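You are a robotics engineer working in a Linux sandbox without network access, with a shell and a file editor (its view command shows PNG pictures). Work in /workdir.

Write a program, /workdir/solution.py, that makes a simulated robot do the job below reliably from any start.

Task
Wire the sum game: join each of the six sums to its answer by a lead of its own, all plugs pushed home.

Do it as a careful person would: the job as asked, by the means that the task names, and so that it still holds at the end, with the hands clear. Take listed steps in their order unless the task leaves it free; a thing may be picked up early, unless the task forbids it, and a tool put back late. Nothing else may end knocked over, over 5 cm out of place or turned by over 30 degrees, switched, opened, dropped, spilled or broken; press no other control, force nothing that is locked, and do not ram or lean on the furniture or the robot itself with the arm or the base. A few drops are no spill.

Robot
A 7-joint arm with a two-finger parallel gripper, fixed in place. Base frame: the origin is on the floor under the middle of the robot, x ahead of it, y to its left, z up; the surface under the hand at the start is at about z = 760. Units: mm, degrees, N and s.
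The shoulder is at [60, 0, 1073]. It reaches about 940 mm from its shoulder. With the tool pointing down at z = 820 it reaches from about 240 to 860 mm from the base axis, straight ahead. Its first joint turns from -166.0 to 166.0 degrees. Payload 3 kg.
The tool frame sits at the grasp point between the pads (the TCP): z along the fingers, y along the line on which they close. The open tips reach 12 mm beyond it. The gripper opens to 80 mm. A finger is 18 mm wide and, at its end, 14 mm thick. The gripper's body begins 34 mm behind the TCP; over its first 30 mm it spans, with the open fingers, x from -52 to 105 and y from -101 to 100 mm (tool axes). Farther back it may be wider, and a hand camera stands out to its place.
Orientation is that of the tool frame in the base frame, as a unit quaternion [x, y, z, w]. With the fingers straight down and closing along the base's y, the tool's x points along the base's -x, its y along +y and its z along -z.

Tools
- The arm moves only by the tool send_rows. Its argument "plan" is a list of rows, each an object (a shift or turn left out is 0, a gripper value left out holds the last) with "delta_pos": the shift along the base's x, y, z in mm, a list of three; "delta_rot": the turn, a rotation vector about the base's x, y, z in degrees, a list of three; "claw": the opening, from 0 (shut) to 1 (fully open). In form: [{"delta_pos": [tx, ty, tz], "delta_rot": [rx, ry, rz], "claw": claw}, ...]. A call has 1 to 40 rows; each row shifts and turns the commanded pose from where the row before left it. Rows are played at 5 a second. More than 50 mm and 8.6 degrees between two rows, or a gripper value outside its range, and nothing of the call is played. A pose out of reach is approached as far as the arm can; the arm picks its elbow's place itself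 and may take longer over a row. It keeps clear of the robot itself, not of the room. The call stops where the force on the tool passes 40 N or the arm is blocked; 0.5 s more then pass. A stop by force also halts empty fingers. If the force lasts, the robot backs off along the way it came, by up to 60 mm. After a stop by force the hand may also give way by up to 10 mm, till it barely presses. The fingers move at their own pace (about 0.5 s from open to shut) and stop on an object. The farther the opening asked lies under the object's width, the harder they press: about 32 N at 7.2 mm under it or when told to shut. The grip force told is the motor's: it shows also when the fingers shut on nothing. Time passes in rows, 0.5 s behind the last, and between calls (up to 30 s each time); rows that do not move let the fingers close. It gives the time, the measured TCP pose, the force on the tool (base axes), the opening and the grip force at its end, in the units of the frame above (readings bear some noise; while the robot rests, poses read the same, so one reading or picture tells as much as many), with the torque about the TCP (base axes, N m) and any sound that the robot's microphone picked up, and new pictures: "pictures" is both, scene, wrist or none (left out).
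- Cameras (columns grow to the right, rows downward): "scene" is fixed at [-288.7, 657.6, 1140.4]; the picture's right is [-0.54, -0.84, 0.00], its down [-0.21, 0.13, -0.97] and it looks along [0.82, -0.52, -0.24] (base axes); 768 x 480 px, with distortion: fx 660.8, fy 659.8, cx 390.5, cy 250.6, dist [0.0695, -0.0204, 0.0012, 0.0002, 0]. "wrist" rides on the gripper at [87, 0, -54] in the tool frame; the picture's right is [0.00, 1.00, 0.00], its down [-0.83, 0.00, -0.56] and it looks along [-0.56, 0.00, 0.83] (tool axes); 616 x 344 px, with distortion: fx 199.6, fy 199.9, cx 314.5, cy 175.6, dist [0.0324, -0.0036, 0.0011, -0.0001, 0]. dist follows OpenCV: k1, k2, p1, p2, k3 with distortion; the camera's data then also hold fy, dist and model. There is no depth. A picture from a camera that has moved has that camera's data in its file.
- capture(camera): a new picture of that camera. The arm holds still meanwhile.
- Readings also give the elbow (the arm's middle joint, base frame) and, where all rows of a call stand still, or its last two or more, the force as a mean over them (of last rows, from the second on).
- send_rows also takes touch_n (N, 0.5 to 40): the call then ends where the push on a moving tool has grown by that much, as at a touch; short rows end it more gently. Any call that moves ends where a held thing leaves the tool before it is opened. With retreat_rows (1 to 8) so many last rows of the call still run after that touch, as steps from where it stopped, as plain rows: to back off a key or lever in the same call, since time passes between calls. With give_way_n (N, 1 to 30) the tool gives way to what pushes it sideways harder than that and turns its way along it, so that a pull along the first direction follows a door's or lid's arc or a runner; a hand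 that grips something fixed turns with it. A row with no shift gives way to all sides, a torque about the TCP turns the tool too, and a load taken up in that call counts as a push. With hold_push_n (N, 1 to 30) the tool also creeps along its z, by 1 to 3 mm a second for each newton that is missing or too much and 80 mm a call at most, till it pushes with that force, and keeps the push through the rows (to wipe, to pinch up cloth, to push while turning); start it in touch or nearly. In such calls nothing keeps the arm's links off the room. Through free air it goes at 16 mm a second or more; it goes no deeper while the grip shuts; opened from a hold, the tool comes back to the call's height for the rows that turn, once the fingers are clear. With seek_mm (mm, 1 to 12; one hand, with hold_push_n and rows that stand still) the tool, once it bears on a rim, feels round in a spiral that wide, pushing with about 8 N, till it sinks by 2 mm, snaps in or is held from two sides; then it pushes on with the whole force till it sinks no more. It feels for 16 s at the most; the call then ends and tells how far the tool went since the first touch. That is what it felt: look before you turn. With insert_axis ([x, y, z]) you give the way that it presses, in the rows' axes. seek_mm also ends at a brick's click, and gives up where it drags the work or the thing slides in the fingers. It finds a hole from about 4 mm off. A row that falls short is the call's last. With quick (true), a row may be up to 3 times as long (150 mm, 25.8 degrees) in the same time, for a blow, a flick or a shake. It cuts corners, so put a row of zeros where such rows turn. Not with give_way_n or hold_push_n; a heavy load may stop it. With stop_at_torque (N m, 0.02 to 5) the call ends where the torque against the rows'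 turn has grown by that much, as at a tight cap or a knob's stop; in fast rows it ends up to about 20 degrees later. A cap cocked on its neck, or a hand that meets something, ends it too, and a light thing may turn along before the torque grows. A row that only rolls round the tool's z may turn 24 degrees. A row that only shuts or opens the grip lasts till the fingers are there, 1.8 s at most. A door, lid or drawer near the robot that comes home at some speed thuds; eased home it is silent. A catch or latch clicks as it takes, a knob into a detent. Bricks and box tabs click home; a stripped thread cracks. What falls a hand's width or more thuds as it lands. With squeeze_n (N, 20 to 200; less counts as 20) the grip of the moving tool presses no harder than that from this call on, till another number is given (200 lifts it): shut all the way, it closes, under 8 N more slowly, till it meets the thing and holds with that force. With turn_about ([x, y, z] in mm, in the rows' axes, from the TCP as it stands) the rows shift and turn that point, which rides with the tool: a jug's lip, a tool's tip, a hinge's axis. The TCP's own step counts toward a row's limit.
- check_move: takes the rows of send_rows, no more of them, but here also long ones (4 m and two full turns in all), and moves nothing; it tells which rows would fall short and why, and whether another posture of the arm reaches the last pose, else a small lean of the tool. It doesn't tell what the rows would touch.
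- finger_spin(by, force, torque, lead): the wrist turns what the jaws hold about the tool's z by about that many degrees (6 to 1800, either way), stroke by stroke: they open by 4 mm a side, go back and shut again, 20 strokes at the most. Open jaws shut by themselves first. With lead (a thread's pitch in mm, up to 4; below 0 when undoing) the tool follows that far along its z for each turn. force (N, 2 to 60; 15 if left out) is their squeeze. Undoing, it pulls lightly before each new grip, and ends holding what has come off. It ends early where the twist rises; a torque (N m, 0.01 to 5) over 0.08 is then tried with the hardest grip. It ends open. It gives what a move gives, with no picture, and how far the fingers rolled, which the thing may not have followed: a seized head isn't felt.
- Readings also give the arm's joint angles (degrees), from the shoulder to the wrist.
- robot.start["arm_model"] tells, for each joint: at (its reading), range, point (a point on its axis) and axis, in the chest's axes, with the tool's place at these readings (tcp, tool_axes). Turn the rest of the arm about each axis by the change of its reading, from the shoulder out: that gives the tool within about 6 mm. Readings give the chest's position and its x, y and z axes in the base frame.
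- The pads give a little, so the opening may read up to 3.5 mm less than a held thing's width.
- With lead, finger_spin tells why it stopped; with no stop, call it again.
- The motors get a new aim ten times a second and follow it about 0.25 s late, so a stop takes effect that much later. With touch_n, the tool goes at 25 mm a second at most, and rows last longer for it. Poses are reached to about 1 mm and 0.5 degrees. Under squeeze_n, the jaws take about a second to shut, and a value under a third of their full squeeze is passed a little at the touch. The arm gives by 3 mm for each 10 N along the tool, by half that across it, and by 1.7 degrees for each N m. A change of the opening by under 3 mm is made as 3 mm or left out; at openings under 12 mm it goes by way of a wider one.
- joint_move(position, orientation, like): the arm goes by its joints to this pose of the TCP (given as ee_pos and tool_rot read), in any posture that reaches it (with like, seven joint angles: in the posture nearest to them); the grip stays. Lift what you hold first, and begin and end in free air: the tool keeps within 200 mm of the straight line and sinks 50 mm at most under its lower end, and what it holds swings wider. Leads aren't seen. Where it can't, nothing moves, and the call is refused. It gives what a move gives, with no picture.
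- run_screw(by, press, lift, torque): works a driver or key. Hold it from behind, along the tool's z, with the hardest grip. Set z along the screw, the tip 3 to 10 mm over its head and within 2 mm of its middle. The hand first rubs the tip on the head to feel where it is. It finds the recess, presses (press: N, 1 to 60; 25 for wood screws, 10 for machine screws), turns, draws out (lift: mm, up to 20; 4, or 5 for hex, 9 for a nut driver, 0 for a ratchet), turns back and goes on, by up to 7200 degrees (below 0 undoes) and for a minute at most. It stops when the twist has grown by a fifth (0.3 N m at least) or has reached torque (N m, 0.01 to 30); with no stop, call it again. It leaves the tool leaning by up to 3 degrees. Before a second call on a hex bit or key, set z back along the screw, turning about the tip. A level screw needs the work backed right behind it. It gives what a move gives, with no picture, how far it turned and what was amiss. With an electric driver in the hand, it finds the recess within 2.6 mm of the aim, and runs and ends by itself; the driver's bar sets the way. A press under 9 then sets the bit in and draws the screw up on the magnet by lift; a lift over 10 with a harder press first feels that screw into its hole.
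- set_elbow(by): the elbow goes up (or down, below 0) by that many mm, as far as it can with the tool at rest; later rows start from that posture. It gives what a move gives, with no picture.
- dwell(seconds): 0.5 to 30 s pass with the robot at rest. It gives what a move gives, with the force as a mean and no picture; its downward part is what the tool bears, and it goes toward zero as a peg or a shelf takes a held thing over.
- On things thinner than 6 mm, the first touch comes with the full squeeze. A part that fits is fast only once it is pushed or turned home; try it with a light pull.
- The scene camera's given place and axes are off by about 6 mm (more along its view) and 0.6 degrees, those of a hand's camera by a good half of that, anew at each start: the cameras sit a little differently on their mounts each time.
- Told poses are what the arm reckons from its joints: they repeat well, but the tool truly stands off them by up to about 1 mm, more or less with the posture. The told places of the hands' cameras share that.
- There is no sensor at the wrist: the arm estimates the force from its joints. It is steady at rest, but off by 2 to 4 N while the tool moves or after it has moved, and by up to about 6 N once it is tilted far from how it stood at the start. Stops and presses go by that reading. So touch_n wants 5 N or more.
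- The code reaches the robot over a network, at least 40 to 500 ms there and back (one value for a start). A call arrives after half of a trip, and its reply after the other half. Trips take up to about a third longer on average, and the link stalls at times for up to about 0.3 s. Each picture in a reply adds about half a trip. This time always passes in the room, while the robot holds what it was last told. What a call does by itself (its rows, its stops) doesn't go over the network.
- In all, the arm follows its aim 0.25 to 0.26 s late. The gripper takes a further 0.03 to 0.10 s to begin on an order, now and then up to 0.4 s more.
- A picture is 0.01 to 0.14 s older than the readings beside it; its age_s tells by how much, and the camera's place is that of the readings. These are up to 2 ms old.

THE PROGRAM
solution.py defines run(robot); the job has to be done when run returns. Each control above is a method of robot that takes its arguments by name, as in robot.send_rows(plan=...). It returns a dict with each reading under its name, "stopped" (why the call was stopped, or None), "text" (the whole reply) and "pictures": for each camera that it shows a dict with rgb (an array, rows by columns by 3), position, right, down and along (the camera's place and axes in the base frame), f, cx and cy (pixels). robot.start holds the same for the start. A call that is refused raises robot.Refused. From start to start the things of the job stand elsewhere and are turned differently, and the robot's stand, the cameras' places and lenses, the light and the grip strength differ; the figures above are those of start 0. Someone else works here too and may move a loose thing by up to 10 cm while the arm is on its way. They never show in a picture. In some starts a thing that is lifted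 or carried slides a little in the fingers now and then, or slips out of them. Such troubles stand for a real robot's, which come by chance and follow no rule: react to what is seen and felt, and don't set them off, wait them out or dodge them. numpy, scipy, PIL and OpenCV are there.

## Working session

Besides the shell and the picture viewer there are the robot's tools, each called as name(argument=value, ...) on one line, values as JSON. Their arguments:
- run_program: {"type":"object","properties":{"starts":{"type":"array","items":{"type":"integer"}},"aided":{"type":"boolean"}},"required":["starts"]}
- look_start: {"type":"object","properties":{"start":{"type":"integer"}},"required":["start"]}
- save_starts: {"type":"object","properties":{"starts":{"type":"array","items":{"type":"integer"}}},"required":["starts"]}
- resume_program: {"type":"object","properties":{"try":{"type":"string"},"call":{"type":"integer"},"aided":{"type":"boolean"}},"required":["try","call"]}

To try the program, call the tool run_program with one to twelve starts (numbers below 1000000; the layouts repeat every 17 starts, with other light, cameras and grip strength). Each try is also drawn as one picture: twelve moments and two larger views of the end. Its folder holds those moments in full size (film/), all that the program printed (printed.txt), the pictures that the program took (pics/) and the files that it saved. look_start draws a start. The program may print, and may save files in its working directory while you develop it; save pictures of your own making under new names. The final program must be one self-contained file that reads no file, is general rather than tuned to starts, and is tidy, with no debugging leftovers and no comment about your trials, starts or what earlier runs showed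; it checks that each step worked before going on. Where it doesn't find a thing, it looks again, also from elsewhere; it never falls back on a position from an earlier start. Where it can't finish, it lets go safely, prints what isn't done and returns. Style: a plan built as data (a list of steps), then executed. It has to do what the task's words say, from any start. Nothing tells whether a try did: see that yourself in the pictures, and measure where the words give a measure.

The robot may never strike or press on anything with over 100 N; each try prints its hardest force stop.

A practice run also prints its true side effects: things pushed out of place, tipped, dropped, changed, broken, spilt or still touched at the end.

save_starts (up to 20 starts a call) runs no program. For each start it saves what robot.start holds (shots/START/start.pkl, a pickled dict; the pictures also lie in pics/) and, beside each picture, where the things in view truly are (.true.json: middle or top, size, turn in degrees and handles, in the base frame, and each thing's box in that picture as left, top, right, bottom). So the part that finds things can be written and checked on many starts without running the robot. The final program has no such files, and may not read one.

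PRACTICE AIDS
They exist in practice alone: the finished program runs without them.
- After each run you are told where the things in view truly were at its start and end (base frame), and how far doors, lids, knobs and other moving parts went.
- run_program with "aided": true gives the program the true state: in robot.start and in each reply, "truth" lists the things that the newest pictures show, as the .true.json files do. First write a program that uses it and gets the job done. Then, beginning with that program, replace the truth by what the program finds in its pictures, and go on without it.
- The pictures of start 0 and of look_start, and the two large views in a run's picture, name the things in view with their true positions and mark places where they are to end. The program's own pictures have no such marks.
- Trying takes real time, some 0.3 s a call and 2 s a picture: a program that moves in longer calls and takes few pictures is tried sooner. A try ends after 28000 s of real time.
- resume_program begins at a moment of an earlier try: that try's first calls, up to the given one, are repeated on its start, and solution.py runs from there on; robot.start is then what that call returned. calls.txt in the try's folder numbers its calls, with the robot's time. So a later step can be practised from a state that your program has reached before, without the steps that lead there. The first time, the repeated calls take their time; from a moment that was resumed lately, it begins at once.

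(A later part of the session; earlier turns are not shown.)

run_program(starts=[34,35,36,37,38,39,40,41,42,43,44,45], aided=true)

```text
start 34: the program ran to its end; ended at 1137 s after 794 calls; force stops 0; side effects: none; picture: runs/023_start34/film.png
truly, at the start (base frame, mm): red lead middle [454.0, 529.0, 772.0]; red plug middle [435.0, 430.0, 775.0], turned 105.0 degrees; red plug middle [473.0, 430.0, 775.0], turned 171.0 degrees; blue lead middle [529.0, 530.0, 772.0]; blue plug middle [511.0, 430.0, 775.0], turned 158.0 degrees; blue plug middle [549.0, 431.0, 775.0], turned 82.0 degrees; green lead middle [606.0, 530.0, 772.0]; green plug middle [587.0, 431.0, 775.0], turned 16.0 degrees; green plug middle [625.0, 431.0, 775.0], turned 168.0 degrees; orange lead middle [457.0, -100.0, 772.0]; orange plug middle [438.0, -1.0, 775.0], turned 146.0 degrees; orange plug middle [475.0, -1.0, 775.0], turned 13.0 degrees; purple lead middle [533.0, -100.0, 772.0]; purple plug middle [514.0, -1.0, 775.0], turned 147.0 degrees; purple plug middle [551.0, 0.0, 775.0], turned 13.0 degrees; black lead middle [609.0, -99.0, 772.0]
truly, at the end (base frame, mm): red lead middle [598.0, 310.0, 837.0]; red plug middle [540.0, 341.0, 816.0], turned -102.0 degrees; red plug middle [585.0, 240.0, 816.0], turned 34.0 degrees; blue lead middle [542.0, 284.0, 839.0]; blue plug middle [584.0, 338.0, 816.0], turned -113.0 degrees; blue plug middle [541.0, 173.0, 816.0], turned 35.0 degrees; green lead middle [580.0, 206.0, 863.0]; green plug middle [541.0, 299.0, 816.0], turned -87.0 degrees; green plug middle [586.0, 93.0, 816.0], turned -41.0 degrees; orange lead middle [570.0, 187.0, 832.0]; orange plug middle [542.0, 90.0, 816.0], turned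 -83.0 degrees; orange plug middle [585.0, 289.0, 816.0], turned 152.0 degrees; purple lead middle [607.0, 110.0, 847.0]; purple plug middle [541.0, 131.0, 816.0], turned -56.0 degrees; purple plug middle [585.0, 142.0, 816.0], turned 115.0 degrees; black lead middle [575.0, 156.0, 859.0]
All sums are joined to their answers.

start 35: the program ran to its end; ended at 1296 s after 794 calls; force stops 0; side effects: none; picture: runs/023_start35/film.png
truly, at the start (base frame, mm): red lead middle [551.0, 409.0, 772.0]; red plug middle [532.0, 310.0, 775.0], turned 105.0 degrees; red plug middle [570.0, 310.0, 775.0], turned 171.0 degrees; blue lead middle [627.0, 409.0, 772.0]; blue plug middle [608.0, 310.0, 775.0], turned 158.0 degrees; blue plug middle [646.0, 310.0, 775.0], turned 82.0 degrees; green lead middle [703.0, 410.0, 772.0]; green plug middle [685.0, 310.0, 775.0], turned 15.0 degrees; green plug middle [722.0, 310.0, 775.0], turned 168.0 degrees; orange lead middle [553.0, -221.0, 772.0]; orange plug middle [534.0, -121.0, 775.0], turned 146.0 degrees; orange plug middle [572.0, -121.0, 775.0], turned 13.0 degrees; purple lead middle [629.0, -220.0, 772.0]; purple plug middle [610.0, -121.0, 775.0], turned 146.0 degrees; purple plug middle [648.0, -121.0, 775.0], turned 13.0 degrees; black lead middle [705.0, -220.0, 772.0]
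truly, at the end (base frame, mm): red lead middle [693.0, 190.0, 836.0]; red plug middle [637.0, 221.0, 816.0], turned -103.0 degrees; red plug middle [682.0, 119.0, 816.0], turned 51.0 degrees; blue lead middle [643.0, 161.0, 833.0]; blue plug middle [681.0, 217.0, 816.0], turned -99.0 degrees; blue plug middle [638.0, 53.0, 816.0], turned 48.0 degrees; green lead middle [660.0, 75.0, 845.0]; green plug middle [638.0, 179.0, 816.0], turned -101.0 degrees; green plug middle [682.0, -28.0, 816.0], turned -42.0 degrees; orange lead middle [669.0, 64.0, 833.0]; orange plug middle [638.0, -31.0, 816.0], turned -87.0 degrees; orange plug middle [682.0, 168.0, 816.0], turned 142.0 degrees; purple lead middle [700.0, -16.0, 850.0]; purple plug middle [638.0, 11.0, 816.0], turned -57.0 degrees; purple plug middle [682.0, 21.0, 816.0], turned 110.0 degrees; black lead middle [659.0, 73.0, 839.0]
All sums are joined to their answers.

start 36: the program ran to its end; ended at 1179 s after 749 calls; force stops 0; side effects: none; picture: runs/023_start36/film.png
truly, at the start (base frame, mm): red lead middle [50.0, 584.0, 772.0]; red plug middle [108.0, 501.0, 775.0], turned 150.0 degrees; red plug middle [135.0, 528.0, 775.0], turned -144.0 degrees; blue lead middle [104.0, 639.0, 772.0]; blue plug middle [161.0, 556.0, 775.0], turned -157.0 degrees; blue plug middle [188.0, 583.0, 775.0], turned 127.0 degrees; green lead middle [157.0, 693.0, 772.0]; green plug middle [215.0, 610.0, 775.0], turned 61.0 degrees; green plug middle [241.0, 637.0, 775.0], turned -146.0 degrees; orange lead middle [499.0, 143.0, 772.0]; orange plug middle [415.0, 199.0, 775.0], turned -168.0 degrees; orange plug middle [442.0, 226.0, 775.0], turned 58.0 degrees; purple lead middle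 [553.0, 197.0, 772.0]; purple plug middle [469.0, 253.0, 775.0], turned -168.0 degrees; purple plug middle [495.0, 280.0, 775.0], turned 58.0 degrees; black lead middle [606.0, 251.0, 772.0]
truly, at the end (base frame, mm): red lead middle [308.0, 532.0, 837.0]; red plug middle [245.0, 513.0, 816.0], turned -60.0 degrees; red plug middle [348.0, 473.0, 816.0], turned 79.0 degrees; blue lead middle [287.0, 475.0, 835.0]; blue plug middle [278.0, 542.0, 816.0], turned -67.0 degrees; blue plug middle [365.0, 396.0, 816.0], turned 97.0 degrees; green lead middle [366.0, 445.0, 869.0]; green plug middle [275.0, 484.0, 816.0], turned -53.0 degrees; green plug middle [453.0, 370.0, 816.0], turned 4.0 degrees; orange lead middle [379.0, 426.0, 837.0]; orange plug middle [425.0, 336.0, 816.0], turned -36.0 degrees; orange plug middle [313.0, 508.0, 816.0], turned 173.0 degrees; purple lead middle [457.0, 390.0, 850.0]; purple plug middle [395.0, 366.0, 816.0], turned -24.0 degrees; purple plug middle [418.0, 405.0, 816.0], turned 140.0 degrees; black lead middle [396.0, 403.0, 862.0]
All sums are joined to their answers.

start 37: the program ran to its end; ended at 1998 s after 1188 calls; force stops 6, the hardest at 63 N; side effects: none; picture: runs/023_start37/film.png
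truly, at the start (base frame, mm): red lead middle [30.0, 617.0, 772.0]; red plug middle [87.0, 534.0, 775.0], turned 121.0 degrees; red plug middle [114.0, 560.0, 775.0], turned -143.0 degrees; blue lead middle [84.0, 671.0, 772.0]; blue plug middle [141.0, 587.0, 775.0], turned -160.0 degrees; blue plug middle [168.0, 614.0, 775.0], turned 152.0 degrees; green lead middle [138.0, 725.0, 772.0]; green plug middle [195.0, 641.0, 775.0], turned 57.0 degrees; green plug middle [222.0, 668.0, 775.0], turned -145.0 degrees; orange lead middle [476.0, 172.0, 772.0]; orange plug middle [392.0, 229.0, 775.0], turned -160.0 degrees; orange plug middle [419.0, 256.0, 775.0], turned 56.0 degrees; purple lead middle [530.0, 226.0, 772.0]; purple plug middle [446.0, 282.0, 775.0], turned -159.0 degrees; purple plug middle [473.0, 309.0, 775.0], turned 56.0 degrees; black lead middle [583.0, 280.0, 772.0]
truly, at the end (base frame, mm): red lead middle [388.0, 356.0, 832.0]; red plug middle [345.0, 304.0, 816.0], turned -14.0 degrees; red plug middle [453.0, 327.0, 816.0], turned 127.0 degrees; blue lead middle [414.0, 220.0, 792.0]; blue plug middle [509.0, 270.0, 816.0], turned 113.0 degrees; green lead middle [493.0, 287.0, 836.0]; green plug middle [386.0, 295.0, 816.0], turned -9.0 degrees; green plug middle [597.0, 297.0, 816.0], turned 36.0 degrees; orange lead middle [504.0, 299.0, 831.0]; orange plug middle [592.0, 253.0, 816.0], turned -3.0 degrees; orange plug middle [405.0, 336.0, 816.0], turned -131.0 degrees; purple lead middle [571.0, 326.0, 834.0]; purple plug middle [551.0, 261.0, 816.0], turned 18.0 degrees; purple plug middle [549.0, 306.0, 816.0], turned 173.0 degrees; black lead middle [532.0, 296.0, 846.0]; black plug middle [501.0, 317.0, 818.0], turned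 12.0 degrees
top); the commanded pose is now the measured one
the first plug for 3+4=7: the plug does not lie still
the first plug for 9-5=4: there is no room to take the plug
the first plug for 9-5=4: the plug does not lie still
the first plug for 9-5=4: the plug does not lie still
the first plug for 9-5=4: the plug is not where it was seen
the first plug for 2*6=12: there is no room to take the plug
the first plug for 2*6=12: the plug is not where it was seen
the first plug for 2*6=12: the plug is not where it was seen
the first plug for 2*6=12: the plug is not where it was seen
the first plug for 3+4=7: the arm was stopped: stopped in row 4: the force on the tool passed its limit at 52 N (the readings are from after the stop); the commanded pose is now the measured one
the first plug for 3+4=7: the arm was stopped: stopped in row 4: the force on the tool passed its limit at 42 N (the readings are from after the stop); the commanded pose is now the measured one
the first plug for 3+4=7: the arm was stopped: stopped in row 4: the force on the tool passed its limit at 46 N (the readings are from after the stop); the commanded pose is now the measured one
the first plug for 3+4=7: the arm was stopped: stopped in row 5: the force on the tool passed its limit at 58 N (the readings are from after the stop); the commanded pose is now the measured one
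the first plug for 14-8=6: the plug is not where it was seen
the first plug for 14-8=6: the plug is not where it was seen
the first plug for 14-8=6: the plug is not where it was seen
the first plug for 14-8=6: the plug is not where it was seen
the second plug for 18/2=9: no plug of the lead is seen where it can be taken
the second plug for 18/2=9: no plug of the lead is seen where it can be taken
the second plug for 18/2=9: no plug of the lead is seen where it can be taken
the second plug for 18/2=9: no plug of the lead is seen where it can be taken
the first plug for 8+7=15: no plug of the lead is seen where it can be taken
the first plug for 8+7=15: no plug of the lead is seen where it can be taken
the first plug for 8+7=15: no plug of the lead is seen where it can be taken
the first plug for 8+7=15: no plug of the lead is seen where it can be taken
Not done: the first plug for 9-5=4, the second plug for 9-5=4, the first plug for 2*6=12, the second plug for 2*6=12, the first plug for 3+4=7, the first plug for 14-8=6, the second plug for 14-8=6, the first plug for 18/2=9, the second plug for 18/2=9, the first plug for 8+7=15.

start 38: the program ran to its end; ended at 1146 s after 754 calls; force stops 0; side effects: none; picture: runs/023_start38/film.png
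truly, at the start (base frame, mm): red lead middle [508.0, 465.0, 772.0]; red plug middle [489.0, 366.0, 775.0], turned 76.0 degrees; red plug middle [527.0, 366.0, 775.0], turned 172.0 degrees; blue lead middle [584.0, 465.0, 772.0]; blue plug middle [565.0, 366.0, 775.0], turned 155.0 degrees; blue plug middle [603.0, 366.0, 775.0], turned 107.0 degrees; green lead middle [660.0, 465.0, 772.0]; green plug middle [641.0, 366.0, 775.0], turned 12.0 degrees; green plug middle [679.0, 366.0, 775.0], turned 170.0 degrees; orange lead middle [508.0, -165.0, 772.0]; orange plug middle [489.0, -66.0, 775.0], turned 155.0 degrees; orange plug middle [527.0, -66.0, 775.0], turned 11.0 degrees; purple lead middle [584.0, -165.0, 772.0]; purple plug middle [565.0, -66.0, 775.0], turned 156.0 degrees; purple plug middle [603.0, -66.0, 775.0], turned 11.0 degrees; black lead middle [660.0, -165.0, 772.0]
truly, at the end (base frame, mm): red lead middle [651.0, 245.0, 837.0]; red plug middle [594.0, 276.0, 816.0], turned -95.0 degrees; red plug middle [638.0, 175.0, 816.0], turned 35.0 degrees; blue lead middle [595.0, 220.0, 837.0]; blue plug middle [638.0, 273.0, 816.0], turned -113.0 degrees; blue plug middle [594.0, 108.0, 816.0], turned 34.0 degrees; green lead middle [629.0, 142.0, 869.0]; green plug middle [594.0, 234.0, 816.0], turned -89.0 degrees; green plug middle [638.0, 28.0, 816.0], turned -40.0 degrees; orange lead middle [625.0, 119.0, 833.0]; orange plug middle [594.0, 24.0, 816.0], turned -82.0 degrees; orange plug middle [638.0, 224.0, 816.0], turned 152.0 degrees; purple lead middle [657.0, 41.0, 850.0]; purple plug middle [594.0, 66.0, 816.0], turned -66.0 degrees; purple plug middle [638.0, 77.0, 816.0], turned 113.0 degrees; black lead middle [619.0, 99.0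, 862.0]
All sums are joined to their answers.

start 39: the program ran to its end; ended at 1101 s after 766 calls; force stops 0; side effects: none; picture: runs/023_start39/film.png
truly, at the start (base frame, mm): red lead middle [508.0, 565.0, 772.0]; red plug middle [489.0, 466.0, 775.0], turned 76.0 degrees; red plug middle [527.0, 466.0, 775.0], turned 172.0 degrees; blue lead middle [583.0, 565.0, 772.0]; blue plug middle [565.0, 466.0, 775.0], turned 155.0 degrees; blue plug middle [603.0, 466.0, 775.0], turned 107.0 degrees; green lead middle [660.0, 565.0, 772.0]; green plug middle [641.0, 466.0, 775.0], turned 12.0 degrees; green plug middle [679.0, 466.0, 775.0], turned 170.0 degrees; orange lead middle [508.0, -65.0, 772.0]; orange plug middle [489.0, 35.0, 775.0], turned 155.0 degrees; orange plug middle [527.0, 35.0, 775.0], turned 11.0 degrees; purple lead middle [584.0, -65.0, 772.0]; purple plug middle [565.0, 35.0, 775.0], turned 156.0 degrees; purple plug middle [603.0, 35.0, 775.0], turned 11.0 degrees; black lead middle [660.0, -64.0, 772.0]
truly, at the end (base frame, mm): red lead middle [650.0, 345.0, 837.0]; red plug middle [593.0, 376.0, 816.0], turned -101.0 degrees; red plug middle [637.0, 275.0, 816.0], turned 41.0 degrees; blue lead middle [593.0, 320.0, 837.0]; blue plug middle [637.0, 373.0, 816.0], turned -115.0 degrees; blue plug middle [593.0, 208.0, 816.0], turned 51.0 degrees; green lead middle [620.0, 239.0, 854.0]; green plug middle [593.0, 334.0, 816.0], turned -66.0 degrees; green plug middle [637.0, 128.0, 816.0], turned -22.0 degrees; orange lead middle [623.0, 221.0, 832.0]; orange plug middle [593.0, 124.0, 816.0], turned -82.0 degrees; orange plug middle [637.0, 324.0, 816.0], turned 150.0 degrees; purple lead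 middle [657.0, 141.0, 850.0]; purple plug middle [594.0, 166.0, 816.0], turned -63.0 degrees; purple plug middle [637.0, 177.0, 816.0], turned 115.0 degrees; black lead middle [623.0, 193.0, 861.0]
All sums are joined to their answers.

start 40: the program ran to its end; ended at 1135 s after 764 calls; force stops 0; side effects: none; picture: runs/023_start40/film.png
truly, at the start (base frame, mm): red lead middle [101.0, 617.0, 772.0]; red plug middle [158.0, 534.0, 775.0], turned 121.0 degrees; red plug middle [185.0, 560.0, 775.0], turned -143.0 degrees; blue lead middle [155.0, 671.0, 772.0]; blue plug middle [212.0, 587.0, 775.0], turned -160.0 degrees; blue plug middle [239.0, 614.0, 775.0], turned 152.0 degrees; green lead middle [209.0, 725.0, 772.0]; green plug middle [266.0, 641.0, 775.0], turned 57.0 degrees; green plug middle [292.0, 668.0, 775.0], turned -145.0 degrees; orange lead middle [546.0, 172.0, 772.0]; orange plug middle [463.0, 229.0, 775.0], turned -160.0 degrees; orange plug middle [490.0, 256.0, 775.0], turned 56.0 degrees; purple lead middle [600.0, 226.0, 772.0]; purple plug middle [517.0, 282.0, 775.0], turned -159.0 degrees; purple plug middle [543.0, 309.0, 775.0], turned 56.0 degrees; black lead middle [654.0, 280.0, 772.0]
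truly, at the end (base frame, mm): red lead middle [358.0, 562.0, 837.0]; red plug middle [295.0, 544.0, 816.0], turned -59.0 degrees; red plug middle [398.0, 504.0, 816.0], turned 84.0 degrees; blue lead middle [336.0, 505.0, 837.0]; blue plug middle [329.0, 573.0, 816.0], turned -68.0 degrees; blue plug middle [414.0, 426.0, 816.0], turned 96.0 degrees; green lead middle [412.0, 456.0, 851.0]; green plug middle [325.0, 515.0, 816.0], turned -54.0 degrees; green plug middle [502.0, 400.0, 816.0], turned 5.0 degrees; orange lead middle [428.0, 455.0, 837.0]; orange plug middle [473.0, 366.0, 816.0], turned -37.0 degrees; orange plug middle [363.0, 538.0, 816.0], turned 175.0 degrees; purple lead middle [506.0, 418.0, 850.0]; purple plug middle [444.0, 396.0, 816.0], turned -17.0 degrees; purple plug middle [467.0, 434.0, 816.0], turned 143.0 degrees; black lead middle [438.0, 432.0, 863.0]
truly, parts that move: pocket game power switch turns from 0 (shut) to 50 (open) degrees: -0 at the start, -0 to -0 on the way, -0 at the end; cell tester test button slides from 0 (shut) to 3 (open) mm: -0 at the start, -0 to -0 on the way, -0 at the end
All sums are joined to their answers.

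start 41: the program ran to its end; ended at 1207 s after 768 calls; force stops 1, the hardest at 44 N; side effects: none; picture: runs/023_start41/film.png
truly, at the start (base frame, mm): red lead middle [-5.0, 652.0, 772.0]; red plug middle [52.0, 569.0, 775.0], turned 121.0 degrees; red plug middle [79.0, 596.0, 775.0], turned -143.0 degrees; blue lead middle [49.0, 706.0, 772.0]; blue plug middle [106.0, 623.0, 775.0], turned -160.0 degrees; blue plug middle [133.0, 649.0, 775.0], turned 152.0 degrees; green lead middle [102.0, 760.0, 772.0]; green plug middle [159.0, 676.0, 775.0], turned 57.0 degrees; green plug middle [186.0, 703.0, 775.0], turned -145.0 degrees; orange lead middle [440.0, 207.0, 772.0]; orange plug middle [357.0, 264.0, 775.0], turned -160.0 degrees; orange plug middle [384.0, 291.0, 775.0], turned 56.0 degrees; purple lead middle [494.0, 261.0, 772.0]; purple plug middle [411.0, 318.0, 775.0], turned -159.0 degrees; purple plug middle [437.0, 345.0, 775.0], turned 56.0 degrees; black lead middle [548.0, 315.0, 772.0]
truly, at the end (base frame, mm): red lead middle [251.0, 598.0, 836.0]; red plug middle [189.0, 580.0, 816.0], turned -59.0 degrees; red plug middle [292.0, 539.0, 816.0], turned 76.0 degrees; blue lead middle [228.0, 540.0, 837.0]; blue plug middle [223.0, 609.0, 816.0], turned -72.0 degrees; blue plug middle [308.0, 461.0, 816.0], turned 97.0 degrees; green lead middle [312.0, 504.0, 856.0]; green plug middle [219.0, 550.0, 816.0], turned -55.0 degrees; green plug middle [396.0, 435.0, 816.0], turned 4.0 degrees; orange lead middle [322.0, 491.0, 837.0]; orange plug middle [367.0, 402.0, 816.0], turned -34.0 degrees; orange plug middle [257.0, 574.0, 816.0], turned -165.0 degrees; purple lead middle [400.0, 457.0, 849.0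]; purple plug middle [338.0, 431.0, 816.0], turned -10.0 degrees; purple plug middle [361.0, 470.0, 816.0], turned 142.0 degrees; black lead middle [303.0, 496.0, 856.0]
All sums are joined to their answers.

start 42: the program ran to its end; ended at 1244 s after 758 calls; force stops 0; side effects: none; picture: runs/023_start42/film.png
truly, at the start (base frame, mm): red lead middle [101.0, 688.0, 772.0]; red plug middle [158.0, 604.0, 775.0], turned 121.0 degrees; red plug middle [185.0, 631.0, 775.0], turned -143.0 degrees; blue lead middle [155.0, 741.0, 772.0]; blue plug middle [212.0, 658.0, 775.0], turned -160.0 degrees; blue plug middle [239.0, 685.0, 775.0], turned 152.0 degrees; green lead middle [209.0, 795.0, 772.0]; green plug middle [266.0, 712.0, 775.0], turned 57.0 degrees; green plug middle [292.0, 739.0, 775.0], turned -145.0 degrees; orange lead middle [546.0, 243.0, 772.0]; orange plug middle [463.0, 299.0, 775.0], turned -160.0 degrees; orange plug middle [490.0, 326.0, 775.0], turned 56.0 degrees; purple lead middle [600.0, 296.0, 772.0]; purple plug middle [517.0, 353.0, 775.0], turned -159.0 degrees; purple plug middle [543.0, 380.0, 775.0], turned 56.0 degrees; black lead middle [654.0, 350.0, 772.0]
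truly, at the end (base frame, mm): red lead middle [357.0, 633.0, 837.0]; red plug middle [295.0, 615.0, 816.0], turned -45.0 degrees; red plug middle [398.0, 575.0, 816.0], turned 93.0 degrees; blue lead middle [336.0, 576.0, 836.0]; blue plug middle [329.0, 644.0, 816.0], turned -64.0 degrees; blue plug middle [414.0, 497.0, 816.0], turned 96.0 degrees; green lead middle [413.0, 541.0, 870.0]; green plug middle [325.0, 586.0, 816.0], turned -57.0 degrees; green plug middle [502.0, 470.0, 816.0], turned 3.0 degrees; orange lead middle [428.0, 527.0, 835.0]; orange plug middle [473.0, 437.0, 816.0], turned -38.0 degrees; orange plug middle [364.0, 609.0, 816.0], turned -161.0 degrees; purple lead middle [507.0, 493.0, 850.0]; purple plug middle [444.0, 467.0, 816.0], turned -21.0 degrees; purple plug middle [467.0, 505.0, 816.0], turned 141.0 degrees; black lead middle [438.0, 497.0, 867.0]
All sums are joined to their answers.

start 43: the program ran to its end; ended at 1741 s after 1112 calls; force stops 0; side effects: none; picture: runs/023_start43/film.png
truly, at the start (base frame, mm): red lead middle [508.0, 465.0, 772.0]; red plug middle [489.0, 366.0, 775.0], turned 76.0 degrees; red plug middle [527.0, 366.0, 775.0], turned 172.0 degrees; blue lead middle [584.0, 465.0, 772.0]; blue plug middle [565.0, 366.0, 775.0], turned 155.0 degrees; blue plug middle [603.0, 366.0, 775.0], turned 107.0 degrees; green lead middle [660.0, 465.0, 772.0]; green plug middle [641.0, 366.0, 775.0], turned 12.0 degrees; green plug middle [679.0, 366.0, 775.0], turned 170.0 degrees; orange lead middle [508.0, -165.0, 772.0]; orange plug middle [489.0, -66.0, 775.0], turned 155.0 degrees; orange plug middle [527.0, -66.0, 775.0], turned 11.0 degrees; purple lead middle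 [584.0, -165.0, 772.0]; purple plug middle [565.0, -66.0, 775.0], turned 156.0 degrees; purple plug middle [603.0, -66.0, 775.0], turned 11.0 degrees; black lead middle [660.0, -165.0, 772.0]
truly, at the end (base frame, mm): red lead middle [649.0, 245.0, 837.0]; red plug middle [593.0, 277.0, 816.0], turned -103.0 degrees; red plug middle [637.0, 175.0, 816.0], turned 51.0 degrees; blue lead middle [594.0, 220.0, 836.0]; blue plug middle [637.0, 273.0, 816.0], turned -106.0 degrees; blue plug middle [594.0, 109.0, 816.0], turned 51.0 degrees; green lead middle [597.0, 136.0, 848.0]; green plug middle [593.0, 235.0, 816.0], turned -108.0 degrees; green plug middle [638.0, 28.0, 816.0], turned -35.0 degrees; orange lead middle [623.0, 121.0, 832.0]; orange plug middle [594.0, 25.0, 816.0], turned -76.0 degrees; orange plug middle [637.0, 224.0, 816.0], turned 149.0 degrees; purple lead middle [661.0, 58.0, 837.0]; purple plug middle [594.0, 67.0, 816.0], turned -62.0 degrees; purple plug middle [638.0, 77.0, 816.0], turned 111.0 degrees; black lead middle [604.0, 99.0, 860.0]
the second plug for 8+7=15: the pin does not find the hole
the second plug for 8+7=15: the plug is no longer held by its body
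All sums are joined to their answers.

start 44: the program ran to its end; ended at 1188 s after 831 calls; force stops 1, the hardest at 40 N; side effects: none; picture: runs/023_start44/film.png
truly, at the start (base frame, mm): red lead middle [508.0, 565.0, 772.0]; red plug middle [489.0, 466.0, 775.0], turned 76.0 degrees; red plug middle [527.0, 466.0, 775.0], turned 172.0 degrees; blue lead middle [583.0, 565.0, 772.0]; blue plug middle [565.0, 466.0, 775.0], turned 155.0 degrees; blue plug middle [603.0, 466.0, 775.0], turned 107.0 degrees; green lead middle [660.0, 565.0, 772.0]; green plug middle [641.0, 466.0, 775.0], turned 12.0 degrees; green plug middle [679.0, 466.0, 775.0], turned 170.0 degrees; orange lead middle [508.0, -65.0, 772.0]; orange plug middle [489.0, 35.0, 775.0], turned 155.0 degrees; orange plug middle [527.0, 35.0, 775.0], turned 11.0 degrees; purple lead middle [584.0, -65.0, 772.0]; purple plug middle [565.0, 35.0, 775.0], turned 156.0 degrees; purple plug middle [603.0, 35.0, 775.0], turned 11.0 degrees; black lead middle [660.0, -64.0, 772.0]
truly, at the end (base frame, mm): red lead middle [651.0, 344.0, 837.0]; red plug middle [594.0, 376.0, 816.0], turned -98.0 degrees; red plug middle [638.0, 275.0, 816.0], turned 38.0 degrees; blue lead middle [596.0, 320.0, 834.0]; blue plug middle [638.0, 373.0, 816.0], turned -116.0 degrees; blue plug middle [594.0, 209.0, 816.0], turned 52.0 degrees; green lead middle [631.0, 245.0, 862.0]; green plug middle [594.0, 334.0, 816.0], turned -68.0 degrees; green plug middle [638.0, 128.0, 816.0], turned -23.0 degrees; orange lead middle [622.0, 222.0, 838.0]; orange plug middle [593.0, 124.0, 816.0], turned -76.0 degrees; orange plug middle [637.0, 324.0, 816.0], turned 153.0 degrees; purple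 lead middle [656.0, 141.0, 850.0]; purple plug middle [594.0, 166.0, 816.0], turned -69.0 degrees; purple plug middle [637.0, 177.0, 816.0], turned 97.0 degrees; black lead middle [608.0, 269.0, 841.0]
the first plug for 8+7=15: the plug is no longer held by its body
All sums are joined to their answers.

start 45: the program ran to its end; ended at 1074 s after 767 calls; force stops 0; side effects: none; picture: runs/023_start45/film.png
truly, at the start (base frame, mm): red lead middle [101.0, 617.0, 772.0]; red plug middle [158.0, 534.0, 775.0], turned 121.0 degrees; red plug middle [185.0, 560.0, 775.0], turned -143.0 degrees; blue lead middle [155.0, 671.0, 772.0]; blue plug middle [212.0, 587.0, 775.0], turned -160.0 degrees; blue plug middle [239.0, 614.0, 775.0], turned 152.0 degrees; green lead middle [209.0, 725.0, 772.0]; green plug middle [266.0, 641.0, 775.0], turned 57.0 degrees; green plug middle [292.0, 668.0, 775.0], turned -145.0 degrees; orange lead middle [546.0, 172.0, 772.0]; orange plug middle [463.0, 229.0, 775.0], turned -160.0 degrees; orange plug middle [490.0, 256.0, 775.0], turned 56.0 degrees; purple lead middle [600.0, 226.0, 772.0]; purple plug middle [517.0, 282.0, 775.0], turned -159.0 degrees; purple plug middle [543.0, 309.0, 775.0], turned 56.0 degrees; black lead middle [654.0, 280.0, 772.0]
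truly, at the end (base frame, mm): red lead middle [358.0, 562.0, 838.0]; red plug middle [295.0, 544.0, 816.0], turned -47.0 degrees; red plug middle [398.0, 504.0, 816.0], turned 93.0 degrees; blue lead middle [336.0, 505.0, 835.0]; blue plug middle [329.0, 573.0, 816.0], turned -60.0 degrees; blue plug middle [414.0, 426.0, 816.0], turned 92.0 degrees; green lead middle [415.0, 472.0, 867.0]; green plug middle [325.0, 515.0, 816.0], turned -39.0 degrees; green plug middle [502.0, 400.0, 816.0], turned 4.0 degrees; orange lead middle [428.0, 455.0, 836.0]; orange plug middle [473.0, 366.0, 816.0], turned -37.0 degrees; orange plug middle [363.0, 538.0, 816.0], turned 174.0 degrees; purple lead middle [504.0, 430.0, 847.0]; purple plug middle [444.0, 396.0, 816.0], turned -12.0 degrees; purple plug middle [467.0, 434.0, 816.0], turned 176.0 degrees; black lead middle [448.0, 437.0, 860.0]
All sums are joined to their answers.
```

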